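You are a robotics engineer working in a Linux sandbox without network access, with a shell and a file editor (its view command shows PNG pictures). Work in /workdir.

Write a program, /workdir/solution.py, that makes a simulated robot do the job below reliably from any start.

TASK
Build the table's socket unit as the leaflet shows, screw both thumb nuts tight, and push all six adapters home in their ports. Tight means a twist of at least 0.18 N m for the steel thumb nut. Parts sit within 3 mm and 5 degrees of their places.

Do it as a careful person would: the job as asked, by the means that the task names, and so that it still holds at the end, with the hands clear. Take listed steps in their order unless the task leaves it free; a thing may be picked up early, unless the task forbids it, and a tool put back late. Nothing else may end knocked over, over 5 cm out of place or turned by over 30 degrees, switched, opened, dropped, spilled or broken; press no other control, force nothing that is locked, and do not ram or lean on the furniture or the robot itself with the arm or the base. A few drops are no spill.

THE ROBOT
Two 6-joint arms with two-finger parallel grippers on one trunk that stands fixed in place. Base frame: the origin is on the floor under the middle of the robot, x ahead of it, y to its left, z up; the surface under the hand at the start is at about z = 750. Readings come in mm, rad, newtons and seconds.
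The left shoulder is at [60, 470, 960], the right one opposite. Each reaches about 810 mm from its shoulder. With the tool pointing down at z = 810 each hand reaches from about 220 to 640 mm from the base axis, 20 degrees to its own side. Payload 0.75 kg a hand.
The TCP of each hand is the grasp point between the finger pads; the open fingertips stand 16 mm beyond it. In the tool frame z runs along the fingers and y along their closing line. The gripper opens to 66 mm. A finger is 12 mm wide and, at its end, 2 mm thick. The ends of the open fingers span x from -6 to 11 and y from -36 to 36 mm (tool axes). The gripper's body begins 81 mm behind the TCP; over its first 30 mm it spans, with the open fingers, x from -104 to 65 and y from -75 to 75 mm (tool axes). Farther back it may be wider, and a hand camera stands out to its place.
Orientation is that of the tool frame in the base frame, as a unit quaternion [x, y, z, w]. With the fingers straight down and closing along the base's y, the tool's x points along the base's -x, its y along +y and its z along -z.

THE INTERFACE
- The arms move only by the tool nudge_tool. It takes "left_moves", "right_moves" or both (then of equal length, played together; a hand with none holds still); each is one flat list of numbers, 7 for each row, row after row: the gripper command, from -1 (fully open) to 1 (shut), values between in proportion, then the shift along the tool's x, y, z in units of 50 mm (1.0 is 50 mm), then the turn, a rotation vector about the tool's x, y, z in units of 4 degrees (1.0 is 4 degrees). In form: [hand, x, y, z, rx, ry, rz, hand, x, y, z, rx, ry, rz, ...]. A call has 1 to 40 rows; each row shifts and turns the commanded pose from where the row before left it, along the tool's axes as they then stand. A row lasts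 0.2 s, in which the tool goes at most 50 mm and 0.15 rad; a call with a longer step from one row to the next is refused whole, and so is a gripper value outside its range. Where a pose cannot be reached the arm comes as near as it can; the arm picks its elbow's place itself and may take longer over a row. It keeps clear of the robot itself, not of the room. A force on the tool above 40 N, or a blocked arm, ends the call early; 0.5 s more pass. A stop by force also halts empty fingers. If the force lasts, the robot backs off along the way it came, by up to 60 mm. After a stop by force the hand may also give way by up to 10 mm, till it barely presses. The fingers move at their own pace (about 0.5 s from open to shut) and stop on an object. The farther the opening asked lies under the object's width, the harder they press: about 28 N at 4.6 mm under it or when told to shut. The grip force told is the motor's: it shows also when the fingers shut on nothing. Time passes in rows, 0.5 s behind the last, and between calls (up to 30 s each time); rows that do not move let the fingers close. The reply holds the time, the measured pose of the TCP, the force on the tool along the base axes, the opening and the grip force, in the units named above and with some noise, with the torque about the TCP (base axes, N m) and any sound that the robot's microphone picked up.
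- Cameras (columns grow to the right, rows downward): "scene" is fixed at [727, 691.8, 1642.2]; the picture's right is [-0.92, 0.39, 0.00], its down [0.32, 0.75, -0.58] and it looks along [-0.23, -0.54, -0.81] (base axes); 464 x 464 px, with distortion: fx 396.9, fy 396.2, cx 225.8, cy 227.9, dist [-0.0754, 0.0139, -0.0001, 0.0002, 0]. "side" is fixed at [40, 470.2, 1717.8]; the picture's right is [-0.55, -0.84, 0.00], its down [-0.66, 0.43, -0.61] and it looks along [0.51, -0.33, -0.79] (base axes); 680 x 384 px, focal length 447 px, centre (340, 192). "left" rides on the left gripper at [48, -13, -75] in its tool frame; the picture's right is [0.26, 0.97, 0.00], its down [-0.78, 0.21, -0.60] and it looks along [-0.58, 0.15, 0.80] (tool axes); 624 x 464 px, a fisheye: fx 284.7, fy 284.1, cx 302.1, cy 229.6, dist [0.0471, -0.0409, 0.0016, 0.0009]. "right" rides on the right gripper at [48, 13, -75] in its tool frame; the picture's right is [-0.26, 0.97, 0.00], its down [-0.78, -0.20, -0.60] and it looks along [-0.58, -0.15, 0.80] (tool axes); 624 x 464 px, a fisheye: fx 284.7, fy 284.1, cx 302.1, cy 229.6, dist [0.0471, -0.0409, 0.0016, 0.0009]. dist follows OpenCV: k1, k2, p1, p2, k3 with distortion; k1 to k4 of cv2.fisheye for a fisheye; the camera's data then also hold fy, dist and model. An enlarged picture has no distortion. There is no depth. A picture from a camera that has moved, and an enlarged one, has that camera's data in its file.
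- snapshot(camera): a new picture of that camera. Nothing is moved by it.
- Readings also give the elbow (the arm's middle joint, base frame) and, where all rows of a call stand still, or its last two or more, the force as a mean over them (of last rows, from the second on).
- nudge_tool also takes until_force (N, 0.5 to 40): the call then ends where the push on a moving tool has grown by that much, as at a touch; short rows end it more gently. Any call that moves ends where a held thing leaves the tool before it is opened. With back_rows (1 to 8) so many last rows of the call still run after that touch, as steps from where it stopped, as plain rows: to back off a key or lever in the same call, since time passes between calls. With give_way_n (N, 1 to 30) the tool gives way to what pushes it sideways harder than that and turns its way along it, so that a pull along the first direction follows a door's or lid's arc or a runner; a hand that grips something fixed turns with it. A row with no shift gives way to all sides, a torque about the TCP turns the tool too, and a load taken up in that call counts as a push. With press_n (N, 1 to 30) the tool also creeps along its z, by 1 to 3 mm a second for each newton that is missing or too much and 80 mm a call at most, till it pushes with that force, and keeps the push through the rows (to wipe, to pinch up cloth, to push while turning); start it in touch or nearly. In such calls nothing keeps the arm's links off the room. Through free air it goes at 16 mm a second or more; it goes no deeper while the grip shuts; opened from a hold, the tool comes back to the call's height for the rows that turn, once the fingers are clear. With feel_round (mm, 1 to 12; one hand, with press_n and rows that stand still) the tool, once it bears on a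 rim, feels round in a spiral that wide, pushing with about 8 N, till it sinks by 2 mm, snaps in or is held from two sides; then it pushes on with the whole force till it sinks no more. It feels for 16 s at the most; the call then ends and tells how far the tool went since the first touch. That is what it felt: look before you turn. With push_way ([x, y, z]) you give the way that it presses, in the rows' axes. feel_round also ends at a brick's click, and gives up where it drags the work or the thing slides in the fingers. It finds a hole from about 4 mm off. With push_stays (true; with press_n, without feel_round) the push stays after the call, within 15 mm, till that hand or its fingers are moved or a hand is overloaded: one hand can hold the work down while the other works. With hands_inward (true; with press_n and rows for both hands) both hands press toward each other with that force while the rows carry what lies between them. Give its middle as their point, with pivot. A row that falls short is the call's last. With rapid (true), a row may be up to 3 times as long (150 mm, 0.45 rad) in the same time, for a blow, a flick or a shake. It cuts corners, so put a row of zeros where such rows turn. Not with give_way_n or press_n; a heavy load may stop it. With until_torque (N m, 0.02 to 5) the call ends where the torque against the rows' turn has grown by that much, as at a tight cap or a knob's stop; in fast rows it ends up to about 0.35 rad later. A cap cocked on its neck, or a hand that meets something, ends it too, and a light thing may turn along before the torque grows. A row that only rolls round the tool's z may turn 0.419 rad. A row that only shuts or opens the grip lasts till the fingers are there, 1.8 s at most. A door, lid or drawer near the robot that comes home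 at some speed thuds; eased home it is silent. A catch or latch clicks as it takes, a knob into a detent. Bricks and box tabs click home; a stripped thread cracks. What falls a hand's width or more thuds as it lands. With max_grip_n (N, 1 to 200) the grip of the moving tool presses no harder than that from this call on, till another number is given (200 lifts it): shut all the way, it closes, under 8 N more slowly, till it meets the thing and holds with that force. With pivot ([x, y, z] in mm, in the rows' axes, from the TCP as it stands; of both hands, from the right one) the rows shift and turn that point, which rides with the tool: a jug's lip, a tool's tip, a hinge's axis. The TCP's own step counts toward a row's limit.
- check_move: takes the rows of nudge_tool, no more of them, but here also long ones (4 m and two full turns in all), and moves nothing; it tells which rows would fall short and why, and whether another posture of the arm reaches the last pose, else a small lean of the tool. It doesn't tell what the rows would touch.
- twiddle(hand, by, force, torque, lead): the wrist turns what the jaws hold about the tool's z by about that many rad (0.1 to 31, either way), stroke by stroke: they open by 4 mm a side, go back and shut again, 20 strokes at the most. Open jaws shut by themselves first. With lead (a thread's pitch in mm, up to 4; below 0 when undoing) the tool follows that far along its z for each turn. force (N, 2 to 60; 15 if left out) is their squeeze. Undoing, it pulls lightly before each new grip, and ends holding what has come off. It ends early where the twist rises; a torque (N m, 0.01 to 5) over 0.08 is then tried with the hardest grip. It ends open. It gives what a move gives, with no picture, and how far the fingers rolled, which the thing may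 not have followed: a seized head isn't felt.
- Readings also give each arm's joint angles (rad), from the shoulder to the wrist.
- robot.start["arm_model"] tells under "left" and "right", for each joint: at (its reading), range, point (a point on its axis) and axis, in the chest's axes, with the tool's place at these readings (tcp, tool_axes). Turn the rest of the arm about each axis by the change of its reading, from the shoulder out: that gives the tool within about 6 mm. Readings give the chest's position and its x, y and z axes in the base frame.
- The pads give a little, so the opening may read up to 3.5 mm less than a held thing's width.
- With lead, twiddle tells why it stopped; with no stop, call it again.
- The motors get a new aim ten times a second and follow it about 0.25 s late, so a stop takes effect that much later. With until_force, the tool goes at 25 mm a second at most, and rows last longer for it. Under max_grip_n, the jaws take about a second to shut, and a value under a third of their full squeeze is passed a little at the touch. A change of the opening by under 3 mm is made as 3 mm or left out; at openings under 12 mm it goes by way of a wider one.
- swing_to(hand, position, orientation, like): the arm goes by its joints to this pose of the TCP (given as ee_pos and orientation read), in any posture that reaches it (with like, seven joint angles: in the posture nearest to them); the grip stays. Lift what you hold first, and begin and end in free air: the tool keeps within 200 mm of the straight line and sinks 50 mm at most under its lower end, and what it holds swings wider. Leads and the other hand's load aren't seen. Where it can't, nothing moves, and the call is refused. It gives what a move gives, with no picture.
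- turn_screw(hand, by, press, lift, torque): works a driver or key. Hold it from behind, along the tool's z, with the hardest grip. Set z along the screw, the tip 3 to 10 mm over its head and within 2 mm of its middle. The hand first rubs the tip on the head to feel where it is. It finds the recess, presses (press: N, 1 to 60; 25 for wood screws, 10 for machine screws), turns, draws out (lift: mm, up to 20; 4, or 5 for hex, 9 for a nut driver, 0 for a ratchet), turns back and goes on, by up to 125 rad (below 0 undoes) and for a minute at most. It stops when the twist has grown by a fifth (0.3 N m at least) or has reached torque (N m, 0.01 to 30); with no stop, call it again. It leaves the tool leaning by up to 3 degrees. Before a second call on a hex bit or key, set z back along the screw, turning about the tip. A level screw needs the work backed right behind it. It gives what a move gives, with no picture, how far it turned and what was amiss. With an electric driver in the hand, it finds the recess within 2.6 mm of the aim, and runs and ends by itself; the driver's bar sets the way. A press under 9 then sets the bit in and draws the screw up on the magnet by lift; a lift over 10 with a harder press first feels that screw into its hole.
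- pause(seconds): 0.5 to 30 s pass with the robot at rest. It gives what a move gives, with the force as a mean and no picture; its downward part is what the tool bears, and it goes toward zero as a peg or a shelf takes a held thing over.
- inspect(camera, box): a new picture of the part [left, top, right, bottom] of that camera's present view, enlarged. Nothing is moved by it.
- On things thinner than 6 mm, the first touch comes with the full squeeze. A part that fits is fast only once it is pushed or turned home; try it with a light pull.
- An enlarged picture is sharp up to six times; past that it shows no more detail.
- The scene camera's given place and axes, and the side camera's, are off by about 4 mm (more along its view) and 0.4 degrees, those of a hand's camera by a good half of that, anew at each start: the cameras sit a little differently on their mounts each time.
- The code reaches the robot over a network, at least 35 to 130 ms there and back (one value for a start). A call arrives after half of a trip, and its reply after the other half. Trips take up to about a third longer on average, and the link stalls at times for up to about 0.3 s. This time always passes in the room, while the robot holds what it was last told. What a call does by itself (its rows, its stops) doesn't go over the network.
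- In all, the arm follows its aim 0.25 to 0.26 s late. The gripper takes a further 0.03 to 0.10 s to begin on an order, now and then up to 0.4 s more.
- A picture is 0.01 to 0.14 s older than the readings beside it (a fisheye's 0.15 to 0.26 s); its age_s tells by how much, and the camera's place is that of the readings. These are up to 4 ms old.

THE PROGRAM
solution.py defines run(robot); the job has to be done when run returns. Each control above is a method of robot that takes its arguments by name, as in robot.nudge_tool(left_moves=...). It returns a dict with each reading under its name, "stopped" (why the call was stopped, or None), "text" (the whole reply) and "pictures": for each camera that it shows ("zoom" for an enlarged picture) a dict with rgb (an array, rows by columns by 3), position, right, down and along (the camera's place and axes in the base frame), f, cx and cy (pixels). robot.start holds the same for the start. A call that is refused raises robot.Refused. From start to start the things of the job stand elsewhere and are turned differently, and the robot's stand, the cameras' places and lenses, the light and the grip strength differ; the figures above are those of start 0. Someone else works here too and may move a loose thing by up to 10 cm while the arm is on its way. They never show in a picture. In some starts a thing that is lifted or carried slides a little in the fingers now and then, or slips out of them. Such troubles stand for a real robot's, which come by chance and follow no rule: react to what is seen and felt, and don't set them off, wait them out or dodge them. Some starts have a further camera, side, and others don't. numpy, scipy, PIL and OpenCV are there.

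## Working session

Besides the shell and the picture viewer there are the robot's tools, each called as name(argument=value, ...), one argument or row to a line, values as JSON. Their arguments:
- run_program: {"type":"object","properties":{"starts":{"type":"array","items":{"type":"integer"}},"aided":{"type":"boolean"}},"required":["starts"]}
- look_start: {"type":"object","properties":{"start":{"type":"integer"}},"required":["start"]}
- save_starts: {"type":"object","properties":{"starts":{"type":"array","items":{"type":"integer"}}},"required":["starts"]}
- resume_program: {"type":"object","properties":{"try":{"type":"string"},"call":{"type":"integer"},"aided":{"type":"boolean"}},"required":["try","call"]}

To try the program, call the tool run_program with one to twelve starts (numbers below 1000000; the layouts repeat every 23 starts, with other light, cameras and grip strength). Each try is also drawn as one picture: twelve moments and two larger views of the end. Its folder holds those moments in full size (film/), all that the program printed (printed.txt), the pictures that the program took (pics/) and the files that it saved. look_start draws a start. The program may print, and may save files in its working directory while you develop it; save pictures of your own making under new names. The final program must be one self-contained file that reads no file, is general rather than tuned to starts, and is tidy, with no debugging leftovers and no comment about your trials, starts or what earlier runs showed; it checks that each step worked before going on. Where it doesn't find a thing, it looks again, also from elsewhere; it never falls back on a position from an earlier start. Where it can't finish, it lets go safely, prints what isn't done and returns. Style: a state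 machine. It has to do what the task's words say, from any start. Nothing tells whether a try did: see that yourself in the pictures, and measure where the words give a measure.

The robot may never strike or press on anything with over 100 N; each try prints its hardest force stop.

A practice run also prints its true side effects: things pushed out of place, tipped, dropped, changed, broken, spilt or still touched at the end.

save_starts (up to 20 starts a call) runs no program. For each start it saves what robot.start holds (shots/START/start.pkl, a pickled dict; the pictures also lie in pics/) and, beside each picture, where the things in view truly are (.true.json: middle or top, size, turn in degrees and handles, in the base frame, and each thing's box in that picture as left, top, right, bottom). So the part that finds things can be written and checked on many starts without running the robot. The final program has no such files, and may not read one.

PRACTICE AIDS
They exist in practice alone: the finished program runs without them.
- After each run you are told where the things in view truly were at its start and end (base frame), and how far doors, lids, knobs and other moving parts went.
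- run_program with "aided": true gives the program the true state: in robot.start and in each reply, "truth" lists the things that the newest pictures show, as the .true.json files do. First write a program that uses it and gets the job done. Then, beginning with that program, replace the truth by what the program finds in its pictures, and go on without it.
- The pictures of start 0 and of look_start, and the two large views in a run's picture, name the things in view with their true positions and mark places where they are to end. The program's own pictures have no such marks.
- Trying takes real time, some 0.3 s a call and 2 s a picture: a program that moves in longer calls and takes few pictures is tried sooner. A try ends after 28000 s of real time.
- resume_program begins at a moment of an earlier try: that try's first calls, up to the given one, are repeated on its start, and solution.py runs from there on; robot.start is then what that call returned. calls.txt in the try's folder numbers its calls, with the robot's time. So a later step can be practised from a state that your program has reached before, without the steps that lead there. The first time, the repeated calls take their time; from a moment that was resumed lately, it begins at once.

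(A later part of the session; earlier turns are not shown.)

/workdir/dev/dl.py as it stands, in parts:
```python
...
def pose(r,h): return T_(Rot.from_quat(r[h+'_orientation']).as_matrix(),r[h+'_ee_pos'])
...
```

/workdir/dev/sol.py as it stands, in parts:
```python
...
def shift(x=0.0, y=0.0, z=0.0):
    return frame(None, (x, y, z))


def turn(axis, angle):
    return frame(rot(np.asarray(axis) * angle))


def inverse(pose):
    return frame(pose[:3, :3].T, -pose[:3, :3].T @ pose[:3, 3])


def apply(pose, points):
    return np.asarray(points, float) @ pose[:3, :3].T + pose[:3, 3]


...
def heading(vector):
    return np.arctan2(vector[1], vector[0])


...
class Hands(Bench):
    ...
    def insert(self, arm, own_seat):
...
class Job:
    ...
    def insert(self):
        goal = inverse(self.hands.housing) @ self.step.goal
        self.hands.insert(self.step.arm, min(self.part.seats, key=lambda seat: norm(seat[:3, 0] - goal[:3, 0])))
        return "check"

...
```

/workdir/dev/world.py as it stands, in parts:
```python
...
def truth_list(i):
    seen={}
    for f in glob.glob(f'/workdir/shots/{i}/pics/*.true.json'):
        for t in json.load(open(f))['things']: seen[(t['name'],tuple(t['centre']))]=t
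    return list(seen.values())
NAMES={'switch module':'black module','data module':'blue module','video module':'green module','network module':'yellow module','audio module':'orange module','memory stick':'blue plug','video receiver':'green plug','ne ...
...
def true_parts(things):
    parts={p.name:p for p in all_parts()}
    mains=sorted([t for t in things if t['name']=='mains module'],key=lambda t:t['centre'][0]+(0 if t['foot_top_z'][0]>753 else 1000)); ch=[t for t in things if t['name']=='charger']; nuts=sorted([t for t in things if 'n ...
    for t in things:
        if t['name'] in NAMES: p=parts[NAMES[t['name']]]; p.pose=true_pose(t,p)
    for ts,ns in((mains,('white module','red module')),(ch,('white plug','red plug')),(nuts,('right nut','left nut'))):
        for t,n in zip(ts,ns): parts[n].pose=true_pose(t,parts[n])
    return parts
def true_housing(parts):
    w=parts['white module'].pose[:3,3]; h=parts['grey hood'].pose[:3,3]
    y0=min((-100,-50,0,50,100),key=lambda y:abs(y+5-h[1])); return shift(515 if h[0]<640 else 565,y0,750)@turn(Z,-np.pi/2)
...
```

```bash
cd /workdir && cat dev/tr.py dev/hz.py dev/lg.py dev/sp.py dev/world.py; cat solution.py
```

```text
"tracing harness round the real program"
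from world import *
import functools,copy
def deg(T): return np.degrees(rotvec(T))
def txt(r): return ' | '.join(l for l in r['text'].split('\n') if l and not any(l.startswith(k) for k in('left_','right_','chest','time_s','stops so far','left joints','right joints')))[:150]
def now(): return '%6.1f'%G.get('t',0)
def relseat(b,arm):
    if arm.load is None: return ''
    W=arm.tool@b.hold(arm); S=G.get('seat')
    if S is None or norm(S[:2,3]-W[:2,3])>25: return 'at '+str(W[:3,3].round())
    return 'rel '+fp(inverse(S)@W)
def tru(b,part,pose=None):
    spy=G['spy']; pose=part.pose if pose is None else pose
    if not getattr(spy,'things',None) or pose is None: return ''
    lo,hi=part.corners.min(0),part.corners.max(0); c=apply(pose,(lo+hi)/2)
    t=min(spy.things,key=lambda t:norm(np.subtract(t['centre'],c))); return f"TRUE {t['name']} {t['centre']} y{t['yaw']} t{t['tilt']}"
def wrap_(cls,name,after):
    f=getattr(cls,name); f=getattr(f,'__wrapped__',f)
    @functools.wraps(f)
    def g(s,*a,**k):
        r=f(s,*a,**k); after(s,r,*a,**k); return r
    setattr(cls,name,g)
def addfit(picture,shape,pose):
    if getattr(picture,'kept',None) is not None and pose is not None: G['pics'][picture.kept].fits.append((shape,pose))
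def install():
    def on_call(s,r,control,**k):
        G['t']=r.get('time_s') or G.get('t',0); x=txt(r) if control not in('snapshot','inspect') else ''
        if x and G.get('verbose',1): print(now(),'      !',control,x)
    wrap_(Rig,'call',on_call)
    def on_pic(s,P,arm,*a,**k):
        j=G.get('job'); keep(P,f"{j.state} {j.part.name if j.part else ''}" if j else ''); P.kept=len(G['pics'])-1; Q=G['pics'][-1]; Q.fits=[]; Q.arm.load=Q.arm.grasp=None
        Q.rgb=cv2.imencode('.jpg',Q.rgb,[1,95])[1]
    wrap_(Rig,'picture',on_pic)
    B=lambda:G['job'].hands
    def on_part(s,f,P,part,poses,*a,**k):
        addfit(P,part.name,f.pose); print(now(),f'    #{P.kept} {part.name} sup {f.support:.2f} n {f.count} moved',f.pose[:3,3]-poses[0][:3,3],deg(f.pose@inverse(poses[0])).round(1),tru(s,part,f.pose))
    wrap_(Bench,'fit_part',on_part)
    f0=getattr(Bench.fit_load,'__wrapped__',Bench.fit_load)
    def fit_load(s,P,*a,**k):
        arm=P.arm; old=s.hold(arm); f=f0(s,P,*a,**k); d=shift(z=-PAD)@arm.mount@inverse(P.pose)@f.pose@inverse(old)@shift(z=PAD); addfit(P,arm.load.name,f.pose)
        print(now(),f'    #{P.kept} load sup {f.support:.2f} n {f.count} change',fp(d),'w %.1f'%arm.opening,tru(s,arm.load,f.pose)); return f
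    fit_load.__wrapped__=f0; Bench.fit_load=fit_load
    def on_h(s,H,P,*a,**k):
        addfit(P,'housing',H); print(now(),f'    #{P.kept} housing',None if H is None else fp(inverse(s.housing)@H))
    wrap_(Bench,'fit_housing',on_h)
    def on_seat(s,S,arm,*a,**k): G['seat']=S; print(now(),'    seat',relseat(s,arm))
    wrap_(Hands,'sight_seat',on_seat)
    def on_glide(s,r,arm,goal,speed=30,*a,**k):
        if speed<=6: print(now(),'    crept',(arm.tool[:3,3]-goal[:3,3]).round(1),deg(arm.tool@inverse(goal)).round(1),relseat(B(),arm))
    wrap_(Rig,'glide',on_glide)
    wrap_(Rig,'press',lambda s,r,arm,goal,n,*a,**k:print(now(),f'    press {n}',relseat(B(),arm),'F',arm.force.round()))
    wrap_(Rig,'feel',lambda s,r,arm,*a,**k:print(now(),'    feel',relseat(B(),arm),'F',arm.force.round()))
    def on_open(s,r,arm,o):
        if o==0: print(now(),f'    shut {arm.opening} {arm.squeeze}')
    wrap_(Rig,'set_opening',on_open)
    def on_follow(s,r,arm,path,*a,**k):
        if 'until_torque' in k: print(now(),'    stroke',len(path),'q5 %.2f'%arm.readings[5],'tool',arm.tool[:3,3].round(1),'M',arm.torque,'F',arm.force.round())
    wrap_(Rig,'follow',on_follow)
def sdesc(st):
    T=st.goal@st.grasp.pose; S=st.source@st.grasp.pose; sl=lambda T:f"{np.degrees(np.arccos(-T[2,2].clip(-1,1))):.0f}{'H' if T[2,0]>0 else 'L'}"
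    p=G['job'].part; tw=np.degrees(norm(rotvec(inverse(p.pose)@st.source))) if G['job'].state=='take' else 0
    return f"{st.arm.name} w{st.grasp.width:.0f} {sl(S)}{f'~{tw:.0f}' if tw>1 else ''}>{sl(T)} to {st.goal[:2,3].round()}"
def drive(job,spy,stop=lambda job:False):
    G['job']=job; G['spy']=job.hands.rig.robot=spy; install()
    while job.state!='end' and not stop(job):
        if job.state in('choose','insert','tighten','find','review'):
            os.makedirs('ck',exist_ok=True); pickle.dump(job,open(f'ck/{spy.n:04d}.pkl','wb'))
        if job.state not in('plan','choose'): print(now(),f'[{spy.n}] {job.state.upper()}',job.part.name if job.part else '',sdesc(job.step) if job.state in('take','insert','lay_down') else '')
        try: job.state=getattr(job,job.state)()
        except (Trouble,Blocked) as t: print(now(),'  TROUBLE',t); job.state=job.note(t)
    pickle.dump(job,open(f'ck/{spy.n:04d}.pkl','wb')); print(now(),f'[{spy.n}] stop',job.state)
class AidedJob(Job):
    def survey(s):
        s.layout=layout_of(G['spy']); calibrate(s.hands.rig,4); fill(s.hands,s.layout); return 'choose'
    def find(s):
        b=s.hands
        for a in b.arms: b.swing(a,PARKED,0)
        b.rig.call('snapshot',camera='scene'); T=G['spy'].things; P={p.name:p for p in b.parts}; p=s.part
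        names=[k for k,v in NAMES.items() if v==p.name] or [{'module':'mains module','plug':'charger','nut':'steel thumb nut'}[p.kind]]
        others=[apply(q.pose,q.middle) for q in b.parts if q is not p and q.pose is not None]
        t=max([t for t in T if t['name'] in names],key=lambda t:min(norm(o-t['centre']) for o in others)); print('   found',t['name'],t['centre'],t['yaw'],t['tilt']); p.pose=true_pose(t,p); return 'plan'
def reload_job(run,n):
    job=pickle.load(open(f'/workdir/runs/{run}/ck/{n:04d}.pkl','rb')); b=job.hands; b.housing_shape=housing_shape()
    for p,q in zip(b.parts,all_parts()):
        for k,v in q.__dict__.items():
            if k not in p.__dict__ or k in('shape','grasps','boxes','corners','middle','balls','radius','pieces','seats'): p.__dict__[k]=v
    return job
"""dev harness: logs calls, keeps truth, checkpoints"""
import sys,pickle,time,os,glob; sys.path.insert(0,'/workdir'); sys.path.insert(0,'/workdir/dev')
from sol import *
import sol
np.set_printoptions(suppress=True,linewidth=170,precision=2)
def fp(T): return f"{T[:3,3].round(1)} r{np.degrees(rotvec(T)).round(2)}"
class Spy:
    def __init__(s,robot,n=0):
        s._r=robot; s.start=robot.start; s.Refused=robot.Refused; s.n=n; s.log=[]; s.truth={}; s.last=robot.start; s._note(robot.start)
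    def _note(s,r):
        t=r.get('truth')
        if t:
            s.raw=t
            th=t['things'] if isinstance(t,dict) and 'things' in t else t
            if isinstance(th,dict): th=[x for v in th.values() for x in (v['things'] if isinstance(v,dict) else v)]
            s.things=th
    def __getattr__(s,name):
        if name.startswith('_') or name in('raw','things'): raise AttributeError(name)
        def f(**kw):
            s.n+=1; r=getattr(s._r,name)(**kw); s.last=r; s._note(r)
            s.log.append((s.n,name,kw,{k:v for k,v in r.items() if k!='pictures'})); return r
        return f
    def __getstate__(s): return {'n':s.n}
    def __setstate__(s,d): s.__dict__.update(d)
def checkpoint(spy,obj,tag=''):
    os.makedirs('ck',exist_ok=True); pickle.dump(obj,open(f'ck/{spy.n:04d}.pkl','wb')); print(f'[ck {spy.n} t={spy.last.get("time_s")} {tag}]')
def restore(robot,run,n):
    obj=pickle.load(open(f'/workdir/runs/{run}/ck/{n:04d}.pkl','rb')); return obj,Spy(robot,n)
def travel(rig,arm,goal,obst,balls=None,rest=1):
    q=arm.joints_for(goal) if goal.shape==(4,4) else goal
    if not arm.aim_known: rig.sync(arm)
    st=route(arm,arm.joints,q,obst,hand_balls(arm.opening) if balls is None else balls)
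    rig.follow(arm,[x for a,b in zip(st,st[1:]) for x in rig.sweep(arm,a,b)],rest)
def view(arm,target,dist,yaw,tilt,up=0.12):
    R=hand_pointing(rad(yaw),rad(tilt))@arm.mount; way=unit(R[:3,2]-up*R[:3,1])
    return frame(R[:3,:3],np.asarray(target)-dist*way)@inverse(arm.mount)
def zoombox(cx,cy,half): return [cx-half,cy-half,cx+half,cy+half]
import traceback,contextlib
HS=housing_shape()
def logged(fn):
    def run(robot):
        with open('log.txt','w',buffering=1) as f, contextlib.redirect_stdout(f):
            t=time.time(); G.clear()
            try: fn(robot)
            except Exception: traceback.print_exc(file=f); G['crash']=1
            finally:
                if 'spy' in G: pickle.dump(G['spy'].log,open('log.pkl','wb'))
                if 'pics' in G: pickle.dump(G['pics'],open('pics.pkl','wb'))
                print('real %.0f s'%(time.time()-t))
        if 'crash' in G: print('CRASH')
    return run
G={}
def keep(P,tag=''):
    "store a picture compactly"
    import copy; Q=copy.copy(P); Q.rgb=np.clip(P.rgb*P.table_colour,0,255).round().astype(np.uint8); Q.tag=tag; Q.__dict__.pop('hues',None); Q.arm=copy.copy(getattr(P,'arm',None)); Q.arm.camera=None; G.setdefault('pics',[]).append(Q)
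def loadpics(run):
    L=pickle.load(open(f'/workdir/runs/{run}/pics.pkl','rb'))
    for Q in L:
        if Q.rgb.ndim<3: Q.rgb=cv2.imdecode(Q.rgb,1)
    SH={p.name:p.shape for p in all_parts()}; SH['housing']=HS
    for Q in L: Q.fits=[(SH.get(a,a) if isinstance(a,str) else a,b) for a,b in getattr(Q,'fits',[])]
    for Q in L: Q.raw=Q.rgb; Q.rgb=Q.rgb.astype(np.float32)/Q.table_colour
    return L
def sight(rig,arm,box,tag=''):
    P=rig.picture(arm,box); C=rig.calibration
    f=fit_shape(P,HS,C.housing,P.housing_doubt)
    pre=inverse(C.housing)@f.pose
    if f.support>0.7 and f.count>60: C.add(P,f)

    return P
BLIND=Obstacles([(np.eye(4),(340,-600,750),(900,600,830)),(np.eye(4),(660,-330,750),(900,330,1100))])
PARK=np.array([0.2,-0.3,1.75,0,1.5,0.3])
def calibrate(rig,n=5):
    C=rig.calibration; ob=BLIND
    for a in rig.arms: rig.sync(a)
    travel(rig,rig.right,PARK,ob)
    for a in rig.arms:
        s=a.side
        poses,ways=viewpoints(a,np.array([490,0,760]),330,0.45)
        travel(rig,a,first_clear(poses,effort(a.joints,a.joints_for(poses))+10*ways[:,2]+3*np.abs((poses@a.mount)[:,0,0]),ob,hand_balls(66),30),ob)
        P=rig.picture(a); best=None
        for g in label_rows(P,750):
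            f=fit_shape(P,HS,g,spread(g,(5,5,4),(8,8,25))); pass
            if best is None or f.support>best.support: best=f
        if C.housing is None: C.guess_housing(shift(*best.pose[:2,3],750)@turn(Z,heading(best.pose[:3,0])))
        C.add(P,best)
        for k in range(n):
            poses,ways=viewpoints(a,apply(C.housing,(-50*s,0,15)),240); ok=ways[:,2]<-0.6; poses=poses[ok]
            J=a.joints_for(poses); T=first_clear(poses,0.12*effort(a.joints,J)+5*(effort(a.joints,J)<0.8)-np.array([C.gain(a,j) for j in J]),ob,hand_balls(66),20)
            travel(rig,a,T,ob); pass
            sight(rig,a,apply(C.housing,box_corners((-165,-45,0),(165,45,30))))
        print(a.name,'off',np.degrees(a.offsets),'mnt',np.degrees(a.mount_error[:3]),a.mount_error[3:],'H',fp(C.housing))
        travel(rig,a,PARK,ob)

def aimbox(arm,target,mm):
    "zoom box round a point of the room"
    P=Picture.__new__(Picture); P.f,P.fy,P.centre,P.lens,P.dist=284.7,284.1,np.array([302.1,229.6]),'fisheye',np.array([0.0471,-0.0409,0.0016,0.0009]); P.pose=arm.tool@arm.mount
    u=P.pixels(np.asarray(target,float)); half=max(52,284*np.arctan(mm/norm(target-P.pose[:3,3]))); return zoombox(u[0],u[1],half)
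def truth_boxes(things,skip=()):
    out=[]
    for t in things:
        if any(t is s for s in skip): continue
        c=np.array(t['centre']); h=np.array(t['size'])/2
        if t['tilt']>20: h=np.array([h.max(),h.max(),(t['foot_top_z'][1]-t['foot_top_z'][0])/2])
        out.append((shift(*c)@turn(Z,rad(t['yaw'])),-h,h))
    return out
def fixed_boxes(H):
    return [(H,(-162,-45,0),(162,45,3.5)),(H,(-153.5,-26.2,0),(153.5,26.2,25.1)),(H,(-150,-7,0),(-136,7,38)),(H,(136,-7,0),(150,7,38)),(H,(-146,-3,0),(-140,3,60)),(H,(140,-3,0),(146,3,60)),
      (H@shift(0,150,0)@turn(X,-rad(12)),(-215,0,0),(215,150,330)),(H,(195,-130,0),(410,130,26)),(H,(-410,-130,0),(-190,130,10))]
"lg.py RUN [t0 [t1]] [-pattern to drop] [+pattern to keep only]"
import sys,re,glob
a=sys.argv[2:]; nums=[float(x) for x in a if re.fullmatch(r'[\d.]+',x)]+[0,1e9][len([x for x in a if re.fullmatch(r'[\d.]+',x)]):]
drop=[x[1:] for x in a if x[0]=='-']; only=[x[1:] for x in a if x[0]=='+']
for f in sorted(glob.glob(f'/workdir/runs/{sys.argv[1]}*/log.txt')):
    print('==',f.split('/')[-2]); t=0
    for l in open(f):
        m=re.match(r'\s*(\d+\.\d) ',l); t=float(m.group(1)) if m else t
        if not nums[0]<=t<=nums[1] or re.search(r'! \w+ stops so far[^|]*$',l) or any(re.search(d,l) for d in drop): continue
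        if only and not any(re.search(o,l) for o in only): continue
        l=re.sub(r'stops so far[^|]*\|','',l); l=re.sub(r'TRUE [a-z ]+','T',l); l=re.sub(r'(\d)\.0\b',r'\1',l); l=re.sub(r'(\d)\.(?=[ \]])',r'\1',l); l=re.sub(r'(\.\d)\d+',r'\1',l) if 'sup' not in l else re.sub(r'(?<!sup \d)(\.\d)\d+',r'\1',l)
        l=re.sub(r'nudge_tool the \w+ tool went since the first touch:','went',l); l=re.sub(r'stopped in row \d+ \(\w+ hand\):','stop:',l); l=re.sub(r'-0(?=[ \]])','0',l)
        print(re.sub(r'\s+',' ',l).replace('[ ','[').replace(' ]',']').replace(', ',' ').strip()[:150])
"sp.py RUN cols scale idx... : montage of kept pictures"
from hz import *
from dv import overlay
from montage import montage
L=loadpics(sys.argv[1]); ims=[]
idx=[i for a in sys.argv[4:] for i in (range(int(a.split('-')[0]),int(a.split('-')[1])+1) if '-' in a else [int(a)])] or range(len(L))
for i in idx:
    if i>=len(L): break
    im=overlay(L[i],getattr(L[i],'fits',[])); cv2.putText(im,f'{i} {L[i].tag}',(5,24),0,0.8,(0,255,255),2); ims.append(im)
montage(ims,'/workdir/v/m.png',int(sys.argv[2]),float(sys.argv[3]))
"true layouts as Parts, for planning tests and aided experiments"
from hz import *
import json
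def truth_list(i):
    seen={}
    for f in glob.glob(f'/workdir/shots/{i}/pics/*.true.json'):
        for t in json.load(open(f))['things']: seen[(t['name'],tuple(t['centre']))]=t
    return list(seen.values())
NAMES={'switch module':'black module','data module':'blue module','video module':'green module','network module':'yellow module','audio module':'orange module','memory stick':'blue plug','video receiver':'green plug','network adapter':'yellow plug','audio receiver':'orange plug','socket hood':'grey hood'}
def true_pose(t,p):
    c=np.array(t['centre']); R=turn(Z,rad(t['yaw']))@turn(X,rad(t['tilt']))
    lo=p.corners.min(0); hi=p.corners.max(0)
    if p.name=='black module': hi=hi+[0,0,3]
    return shift(*c)@R@shift(*-(lo+hi)/2)
def true_parts(things):
    parts={p.name:p for p in all_parts()}
    mains=sorted([t for t in things if t['name']=='mains module'],key=lambda t:t['centre'][0]+(0 if t['foot_top_z'][0]>753 else 1000)); ch=[t for t in things if t['name']=='charger']; nuts=sorted([t for t in things if 'nut' in t['name']],key=lambda t:-t['centre'][2])
    for t in things:
        if t['name'] in NAMES: p=parts[NAMES[t['name']]]; p.pose=true_pose(t,p)
    for ts,ns in((mains,('white module','red module')),(ch,('white plug','red plug')),(nuts,('right nut','left nut'))):
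        for t,n in zip(ts,ns): parts[n].pose=true_pose(t,parts[n])
    return parts
def true_housing(parts):
    w=parts['white module'].pose[:3,3]; h=parts['grey hood'].pose[:3,3]
    y0=min((-100,-50,0,50,100),key=lambda y:abs(y+5-h[1])); return shift(515 if h[0]<640 else 565,y0,750)@turn(Z,-np.pi/2)
def true_fixtures(P,H):
    flat=lambda T:shift(*T[:2,3],750)@turn(Z,heading(T[:3,0]))
    return [(flat(P['white module'].pose),*b) for b in MODULE_TRAY_BOXES]+[(flat(P['blue plug'].pose),*b) for b in PLUG_TRAY_BOXES]+[(H@shift(0,150,0)@turn(X,-rad(15)),(-195,0,0),(195,20,340)),(H,(-195,150,0),(195,345,5))]
def fill(b,i,things=None):
    P=true_parts(things or truth_list(i))
    for p in b.parts: p.pose=P[p.name].pose
    if b.housing is None: b.calibration.guess_housing(true_housing(P))
    b.fixtures=true_fixtures(P,b.housing)
def layout_of(robot):
    t=[x for x in robot.start['truth'] if x['name']=='switch module' or x['name']=='video module' or x['name']=='socket hood']
    return min(range(23),key=lambda i:sum(min(norm(np.subtract(x['centre'],y['centre'])) for y in truth_list(i) if y['name']==x['name']) for x in t))
if __name__=='__main__':
    for i in range(23):
        T=truth_list(i); P=true_parts(T); H=true_housing(P)
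        print(i,len(T),H[:2,3],'hood',P['grey hood'].pose[:2,3],'white',P['white module'].pose[:2,3],round(np.degrees(heading(P['white module'].pose[:3,0]))),'blueA',P['blue plug'].pose[:2,3] if P['blue plug'].pose is not None else None,[(t['centre'],t['yaw'],t['tilt']) for t in T if t['name']=='charger' and abs(t['centre'][2]-761)>0])
import sys; sys.path.insert(0,'/workdir/dev')
from tr import *
@logged
def run(robot):
    spy=Spy(robot); drive(AidedJob(spy),spy)
```

```bash
cd /workdir && cat montage.py dev/dv.py dev/mock.py dev/p1.py dev/pall.sh lt.py build.py; ls runs | tr '\n' ' '; ls runs/023_start17 runs/023_start17/ck | head -80 | tr '\n' ' '
```

```text
import sys, cv2, numpy as np
def montage(files,out,cols=3,scale=1.0):
    ims=[cv2.imread(f) if isinstance(f,str) else f for f in files]
    ims=[cv2.resize(i,None,fx=scale,fy=scale,interpolation=cv2.INTER_CUBIC if scale>1 else cv2.INTER_AREA) for i in ims]
    h=max(i.shape[0] for i in ims); w=max(i.shape[1] for i in ims)
    rows=(len(ims)+cols-1)//cols
    M=np.zeros((rows*h,cols*w,3),np.uint8)
    for k,i in enumerate(ims):
        r,c=divmod(k,cols); M[r*h:r*h+i.shape[0],c*w:c*w+i.shape[1]]=i
    cv2.imwrite(out,M)
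if __name__=='__main__':
    montage(sys.argv[4:],sys.argv[1],int(sys.argv[2]),float(sys.argv[3]))
import sys,pickle,time,json,glob; sys.path.insert(0,'/workdir'); sys.path.insert(0,'/workdir/dev')
from sol import *
from montage import montage
np.set_printoptions(suppress=True,linewidth=170,precision=2)
def told(r,h): return frame(Rotation.from_quat(r[h+'_orientation']).as_matrix(),r[h+'_ee_pos'])
def jq(r,h): return np.delete(np.array(r[h+'_joint angles']),2)
def handpic(c,p,r,tc=None):
    P=Picture(p,tc)
    if c in('left','right'):
        M=inverse(P.told_pose)@told(r,c); P.blockers=[planes_in(M,s) for s in finger_solids(r[c+'_width'])]
    return P
def overlay(P,items,scale=1.0,gain=150,text=None,solids=()):
    im=cv2.resize(np.clip(P.rgb[:,:,::-1]*gain,0,255).astype(np.uint8),None,fx=scale,fy=scale,interpolation=cv2.INTER_CUBIC)
    cols=[(255,0,255),(0,255,255),(255,255,0),(0,255,0)]
    for k,(shape,pose) in enumerate(items):
        eye=(inverse(pose)@P.pose)[:3,3]; pts=shape.seen_from(eye)[0]; pts=pts[~hidden(eye,pts,shape.solids)]; W=apply(pose,pts); W=W[P.shows(W,solids)]
        for x,y in (P.pixels(W)+.5)*scale-.5: cv2.circle(im,(int(round(x*4)),int(round(y*4))),3,cols[k%4],-1,shift=2)
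    if text: cv2.putText(im,text,(5,18),0,.55,(0,255,255),2)
    return im
def fp(T): return f"{T[:3,3].round(1)} r{np.degrees(rotvec(T)).round(2)}"
def rectify(P,F,xr,yr,step=1.0,grid=50,gain=150):
    "view of the plane z=0 of frame F; image right = F x, up = F y"
    xs,ys=np.meshgrid(np.arange(xr[0],xr[1],step),np.arange(yr[1],yr[0],-step))
    im=np.clip(P.colours(P.pixels(apply(F,np.stack([xs,ys,0*xs],-1))))[:,:,::-1]*gain,0,255).astype(np.uint8).copy()
    if grid:
        for x in range(int(np.ceil(xr[0]/grid))*grid,int(xr[1]),grid):
            cv2.putText(im,str(x),(int((x-xr[0])/step)+2,12),0,.4,(0,255,255),1); im[::4,int((x-xr[0])/step)]=(0,255,255)
        for y in range(int(np.ceil(yr[0]/grid))*grid,int(yr[1]),grid):
            r=min(len(im)-1,int((yr[1]-y)/step)); cv2.putText(im,str(y),(2,r-2),0,.4,(0,255,255),1); im[r,::4]=(0,255,255)
    return im
"""kinematic stand-in for catching plain bugs"""
from hz import *
class Mock:
    class Refused(Exception): pass
    def __init__(s,i):
        s.start=pickle.load(open(f'/workdir/shots/{i}/start.pkl','rb')); s.r=dict(s.start); s.arm={n:Arm(n,s.start) for n in('left','right')}; s.T={n:a.told for n,a in s.arm.items()}
        s.start['truth']=json.load(open(glob.glob(f'/workdir/shots/{i}/pics/*scene.true.json')[0]))['things']
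    def out(s):
        for n,a in s.arm.items():
            q=a.joints_for(s.T[n]); assert not np.isnan(q).any(); q=q-a.sag(q); T=a.pose_at(q)
            s.r[n+'_joint angles']=np.insert(q,2,0); s.r[n+'_ee_pos']=T[:3,3]; s.r[n+'_orientation']=Rotation.from_matrix(T[:3,:3]).as_quat()
        return dict(s.r)
    def swing_to(s,hand,position,orientation,like): s.T[hand]=frame(Rotation.from_quat(orientation).as_matrix(),position); return s.out()
    def nudge_tool(s,**k):
        for n in s.arm:
            for r in np.reshape(k.get(n+'_moves',[]),(-1,7)):
                assert norm(r[1:4])<=1 and norm(r[4:])*rad(4)<=.15
                s.T[n]=s.T[n]@frame(rot(r[4:]*rad(4)),r[1:4]*50); s.r['time_s']+=.2; s.r[n+'_width']=33*(1-r[0])
        return s.out()
import json
if __name__=='__main__':
    rig=Rig(Mock(0)); ob=BLIND
    for a in rig.arms:
        rig.sync(a); travel(rig,a,PARK,ob); print(fp(a.tool))
        poses,ways=viewpoints(a,np.array([530,20*a.side,760]),330); print(len(poses))
        T=first_clear(poses,effort(a.joints,a.joints_for(poses))+10*ways[:,2]+3*np.abs((poses@a.mount)[:,0,0]),ob,hand_balls(66),30); print(fp(T),(T@a.mount)[:3,2])
        t=time.time(); travel(rig,a,T,ob); print(time.time()-t,fp(a.tool),rig.reply['time_s'])
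        rig.calibration.guess_housing(shift(515,0,750)@turn(Z,-np.pi/2)); print(rig.calibration.gain(a,a.joints))
        print(rig.settle(a,moved(T,(1,2,3))),fp(a.tool))
from world import *
from mock import Mock
def desc(st,p):
    T=st.goal@st.grasp.pose; S=st.source@st.grasp.pose; tw=np.degrees(norm(rotvec(inverse(p)@st.source)))
    return f"{st.arm.name[0]}{st.grasp.width:.0f} {np.degrees(np.arccos(-S[2,2].clip(-1,1))):.0f}{'H' if S[2,0]>0 else 'L'}"+(f"~{tw:.0f}" if tw>1 else '')+f">{np.degrees(np.arccos(-T[2,2].clip(-1,1))):.0f}{'H' if T[2,0]>0 else 'L'}"
if __name__=='__main__':
  for i in map(int,sys.argv[1:]):
    b=Bench(Mock(i)); fill(b,i); out=[]; tm=0
    for p in b.parts:
        t=time.time(); up={'nut':8,'plug':0,'module':2.5,'hood':0}[p.kind]
        plan=plan_carries(p,b.arms,[b.housing@s@shift(z=up) for s in p.seats],b.spots(p),b.obstacles(p)); tm=max(tm,time.time()-t)
        out.append(p.colour[:3]+p.kind[0].upper()+' '+('|'.join(desc(s,q) for s,q in zip(plan,[p.pose]+[s.goal for s in plan])) if plan else 'NONE!!!')); p.pose=b.housing@p.seats[0]
    print(i,int(b.housing[1,3]),'%.1fs'%tm,'; '.join(out),flush=True)
cd /workdir/dev; python3 p1.py 0 1 2 3 4 5 6 7 8 9 10 11 > /tmp/a.txt & python3 p1.py 12 13 14 15 16 17 18 19 20 21 22 > /tmp/b.txt; wait; cat /tmp/a.txt /tmp/b.txt | python3 -c "
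import sys,re
for l in sys.stdin:
    h=l.split(' ',3); items=h[3].strip().split('; ')
    bad=[x for x in items if 'NONE' in x or x.count('|')>1 or re.search(r'(5[5-9]|6\d)[HL]',x) or re.search(r'~(1[1-9]|2\d|3\d)',x) and 'greH' not in x]
    print(*h[:3],'; '.join(bad))
"
import json,glob,pickle
for s in range(25):
    T={}
    for f in sorted(glob.glob(f'shots/{s}/pics/*.true.json')):
        for t in json.load(open(f))['things']:
            T[(t['name'],tuple(t['centre']))]=t
    st=pickle.load(open(f'shots/{s}/start.pkl','rb'))
    print('==',s,list(st['pictures']),len(T), st['left_ee_pos'],st['right_ee_pos'], st['chest position'], st['chest axes'][0])
    print('   '+'; '.join(f"{t['name'][:7]} {t['centre'][0]:.0f},{t['centre'][1]:.0f},{t['centre'][2]:.0f} y{t['yaw']:.0f}"+(f" t{t['tilt']}" if t['tilt'] else '') for k,t in sorted(T.items())))
import glob,sys
src='\n\n'.join(open(f).read() for f in sorted(glob.glob('/workdir/src/*.py')))
open('/workdir/dev/sol.py','w').write(src)
if 'final' in sys.argv: open('/workdir/solution.py','w').write(src)
002_start1 004_start4 005_start0 006_start0 007_start13 007_start5 007_start7 008_start5 009_start13 010_start0 010_start2 010_start4 011_start0 011_start2 011_start4 012_start2 013_start12 013_start17 013_start5 014_start17 015_start17 016_start17 016_start4 017_start17 018_start17 019_start17 019_start4 020_start17 021_start0 021_start17 021_start5 021_start7 022_start7 023_start0 023_start15 023_start17 023_start5 runs/023_start17: calls.txt ck film film.png log.pkl log.txt pics pics.pkl printed.txt solution.py  runs/023_start17/ck: 0026.pkl 0035.pkl 0055.pkl 0064.pkl 0084.pkl 0093.pkl 0113.pkl 0122.pkl 0142.pkl 0168.pkl 0188.pkl 0215.pkl 0235.pkl 0262.pkl 0282.pkl 0308.pkl 0328.pkl 0338.pkl 0359.pkl 0367.pkl 0377.pkl 0397.pkl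 0447.pkl 0475.pkl 0506.pkl 0515.pkl 0541.pkl 0551.pkl 0603.pkl 0612.pkl 0634.pkl 0643.pkl 0665.pkl 0674.pkl 0699.pkl 0701.pkl 
```

View /workdir/start0/pics/000_scene.png

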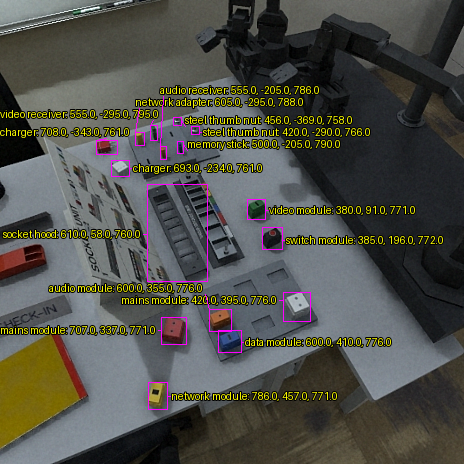

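```bash
cd /workdir/dev && cat > /tmp/r.py <<'E'
import sys; sys.path.insert(0,'/workdir/dev')
from world import *
import matplotlib
E
cat > u1.py <<'E'
from world import *
im=np.full((700,1500,3),255,np.uint8)
px=lambda p:(int(750-p[1]),int(950-p[0]))
C={'black':(0,0,0),'white':(170,170,170),'red':(0,0,255),'blue':(255,0,0),'green':(0,160,0),'yellow':(0,200,220),'orange':(0,120,255),'left':(255,0,255),'right':(255,0,255),'grey':(80,80,80)}
for i in range(23):
    T=truth_list(i); P=true_parts(T); H=true_housing(P)
    for p in P.values():
        if p.pose is None: continue
        c=apply(p.pose,p.middle)
        if p.kind=='module': cv2.rectangle(im,np.subtract(px(c),5),np.add(px(c),5),C[p.colour],-1)
        else: cv2.circle(im,px(c),5,C[p.colour],2)
    for t in T:
        if t['name'] not in NAMES and t['name'] not in('mains module','charger','steel thumb nut'): print(i,t['name'],t['centre'])
for x in range(300,901,100): cv2.putText(im,str(x),(5,950-x),0,.5,(0,0,0)); im[950-x,::4]=0
for y in range(-700,701,100): cv2.putText(im,str(y),(750-y,690),0,.5,(0,0,0)); im[::4,750-y]=0
cv2.imwrite('/workdir/v/m.png',im)
E
python3 u1.py; cd /workdir; python3 montage.py v/m2.png 2 1 start0/pics/000_left.png start0/pics/000_right.png
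```

```text
(no output)
```

View /workdir/v/m.png

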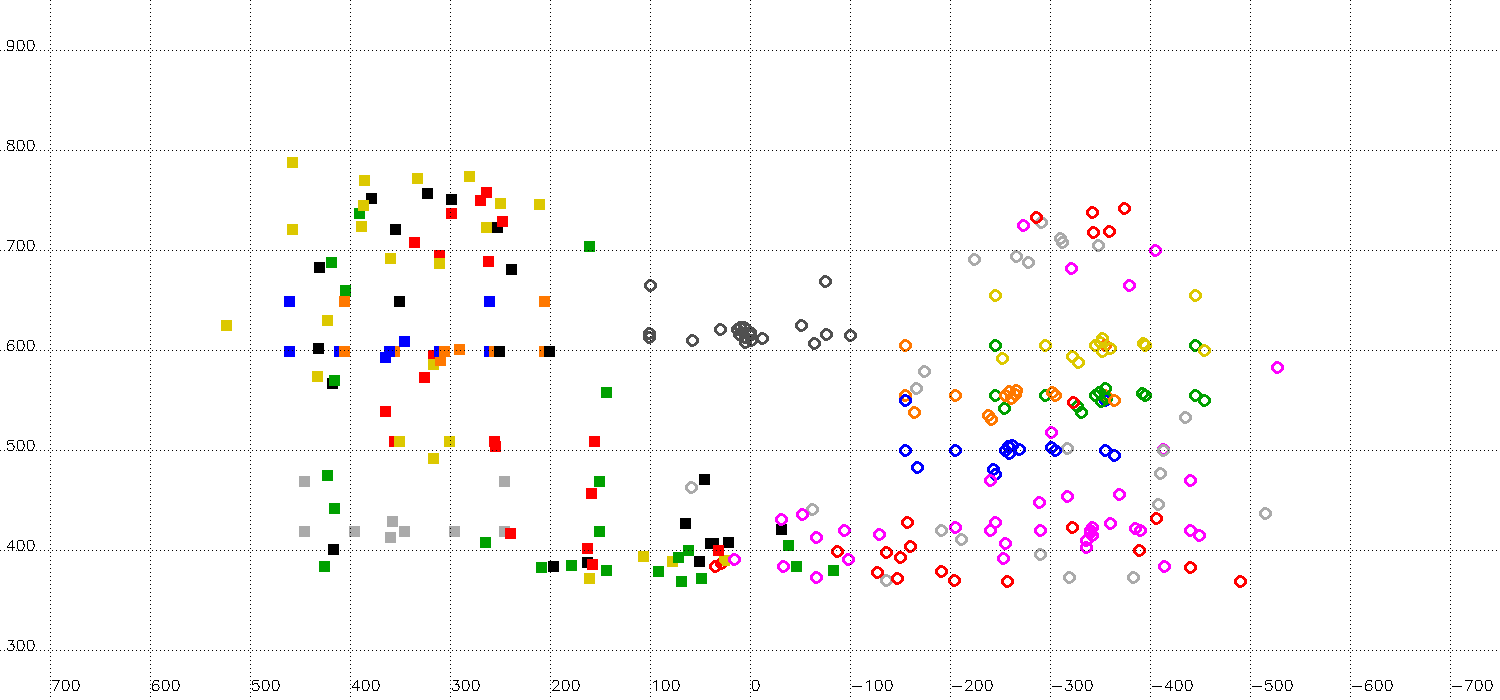

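View /workdir/v/m2.png

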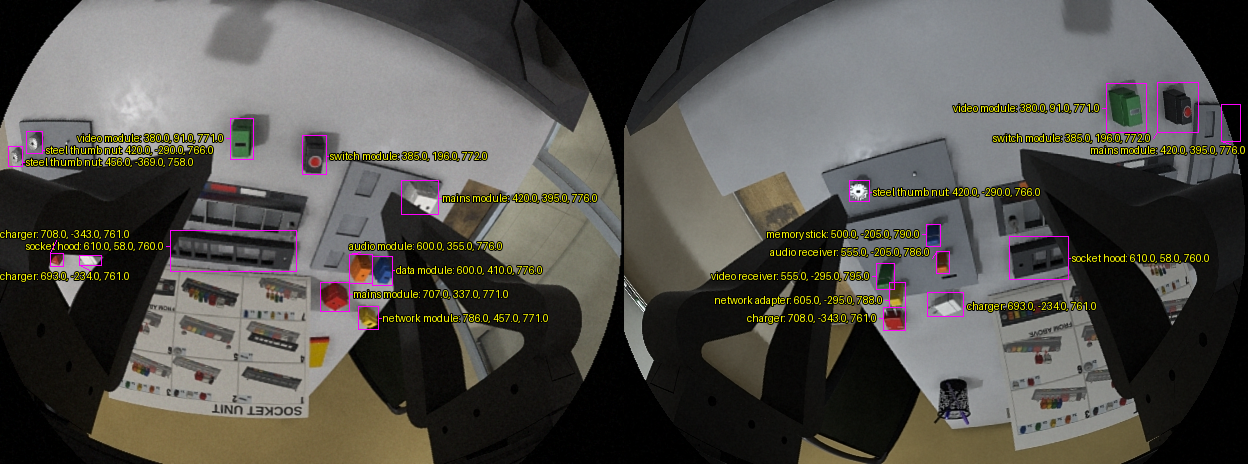

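```bash
cd /workdir/dev && cat > u2.py <<'E'
from world import *
S={}
for i in range(23):
    T=truth_list(i); P=true_parts(T); W=P['white module'].pose; F=shift(*W[:2,3],750)@turn(Z,heading(W[:3,0]))
    ins=[]
    for p in P.values():
        if p.kind=='module' and p.pose is not None and p.pose[2,3]>753:
            r=inverse(F)@p.pose; S.setdefault(p.colour,[]).append(np.r_[r[:3,3],np.degrees(heading(r[:3,0]))]); ins.append(p.colour[:3])
    print(i,len(T),*ins,'|',[(t['name'][:3],t['centre'],t['tilt']) for t in T if t['name'] in('charger','steel thumb nut') and (t['tilt'] not in (0,90) or t['centre'][2] not in(761,758,766))or 'module' in t['name'] and t['tilt']])
for k,v in S.items(): print(k,len(v),np.mean(v,0),np.std(v,0))
E
python3 u2.py; python3 - <<'E'
import pickle
for s in range(25):
    st=pickle.load(open(f'/workdir/shots/{s}/start.pkl','rb')); print(s,st['left_ee_pos'],st['right_ee_pos'],end='; ')
E
```

```text
0 16 whi blu ora | []
1 16 whi blu ora | [('cha', [367.0, -481.0, 765.0], 90)]
2 16 whi red blu ora | [('cha', [411.0, -196.0, 769.0], 90), ('ste', [454.0, -317.0, 763.0], 90)]
3 16 whi blu ora | []
4 16 whi blu gre ora | []
5 16 whi red blu ora | [('cha', [562.0, -176.0, 771.0], 90)]
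6 16 whi red blu ora | []
7 16 whi red blu ora | [('cha', [579.0, -183.0, 767.0], 59)]
8 16 whi blu ora | [('cha', [440.0, -411.0, 764.0], 85)]
9 16 whi red blu gre ora | [('cha', [381.0, -322.0, 770.0], 109)]
10 16 whi red blu ora | [('cha', [450.0, -417.0, 764.0], 81), ('cha', [378.0, -259.0, 768.0], 103)]
11 16 whi blu gre ora | [('cha', [376.0, -201.0, 768.0], 101)]
12 16 whi blu ora | [('cha', [395.0, -79.0, 763.0], 77)]
13 16 whi red blu ora | [('cha', [391.0, -385.0, 769.0], 90)]
14 16 bla whi blu ora | []
15 16 whi blu yel ora | []
16 16 whi blu ora | []
17 16 whi blu ora | []
18 16 whi blu ora | []
19 16 whi blu yel ora | []
20 16 bla whi blu ora | [('cha', [398.0, -300.0, 769.0], 90), ('cha', [383.0, -449.0, 765.0], 71)]
21 16 bla whi blu ora | []
22 16 whi red blu ora | []
white 23 [ 0.  0.  5. -0.] [0. 0. 0. 0.]
blue 23 [-15.03 179.96   5.    -0.  ] [0.3  0.12 0.   0.  ]
orange 23 [ 40.   179.99   5.    -0.  ] [0.21 0.15 0.   0.  ]
red 8 [90.   90.02  5.   -0.  ] [0.   0.06 0.   0.  ]
green 3 [95.04 -0.01  5.    0.  ] [0.06 0.01 0.   0.  ]
black 3 [ 95.  180.    4.5   0. ] [0. 0. 0. 0.]
yellow 2 [-5. 90.  5.  0.] [0. 0. 0. 0.]
0 [262.8, 120.4, 1076.3] [318.8, -151.8, 1037.1]; 1 [343.1, 80.0, 998.0] [354.2, -220.7, 1010.8]; 2 [392.2, 342.5, 1063.3] [342.4, -83.7, 1013.3]; 3 [363.7, 205.0, 989.6] [379.4, -171.0, 993.9]; 4 [286.2, 31.9, 1047.6] [450.0, -327.6, 1010.0]; 5 [325.0, 138.6, 999.4] [317.6, -152.4, 1041.2]; 6 [363.4, 206.5, 1020.9] [327.2, -130.4, 1018.2]; 7 [338.3, 99.0, 1012.5] [304.1, -180.2, 1075.3]; 8 [374.6, 183.4, 1008.9] [328.4, -128.5, 993.5]; 9 [347.8, 56.5, 989.3] [394.6, -230.2, 1004.3]; 10 [280.5, 69.8, 1085.1] [355.9, -217.8, 1040.7]; 11 [277.3, 81.2, 1074.6] [313.5, -163.3, 1078.8]; 12 [349.4, 229.1, 1025.3] [279.4, -69.1, 1077.1]; 13 [328.9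, 127.1, 1022.0] [375.0, -181.7, 1000.9]; 14 [363.4, 206.0, 1043.8] [282.5, -54.6, 1052.3]; 15 [325.2, 137.3, 987.9] [365.7, -200.9, 1026.1]; 16 [326.2, 135.7, 1040.3] [266.7, -111.0, 1066.0]; 17 [363.0, 206.5, 1053.2] [272.1, -95.5, 1054.6]; 18 [328.8, 128.4, 1028.7] [324.7, -138.0, 1006.9]; 19 [361.4, 209.1, 996.6] [320.0, -149.1, 1054.1]; 20 [344.1, 73.4, 962.7] [436.2, -296.2, 997.1]; 21 [380.3, 171.1, 963.0] [305.6, -177.9, 1072.3]; 22 [309.3, 171.4, 1079.9] [335.9, -106.2, 962.9]; 23 [330.1, 124.8, 1028.0] [381.0, -169.2, 986.7]; 24 [346.3, 65.1, 990.8] [383.2, -281.2, 1003.7]; 
```

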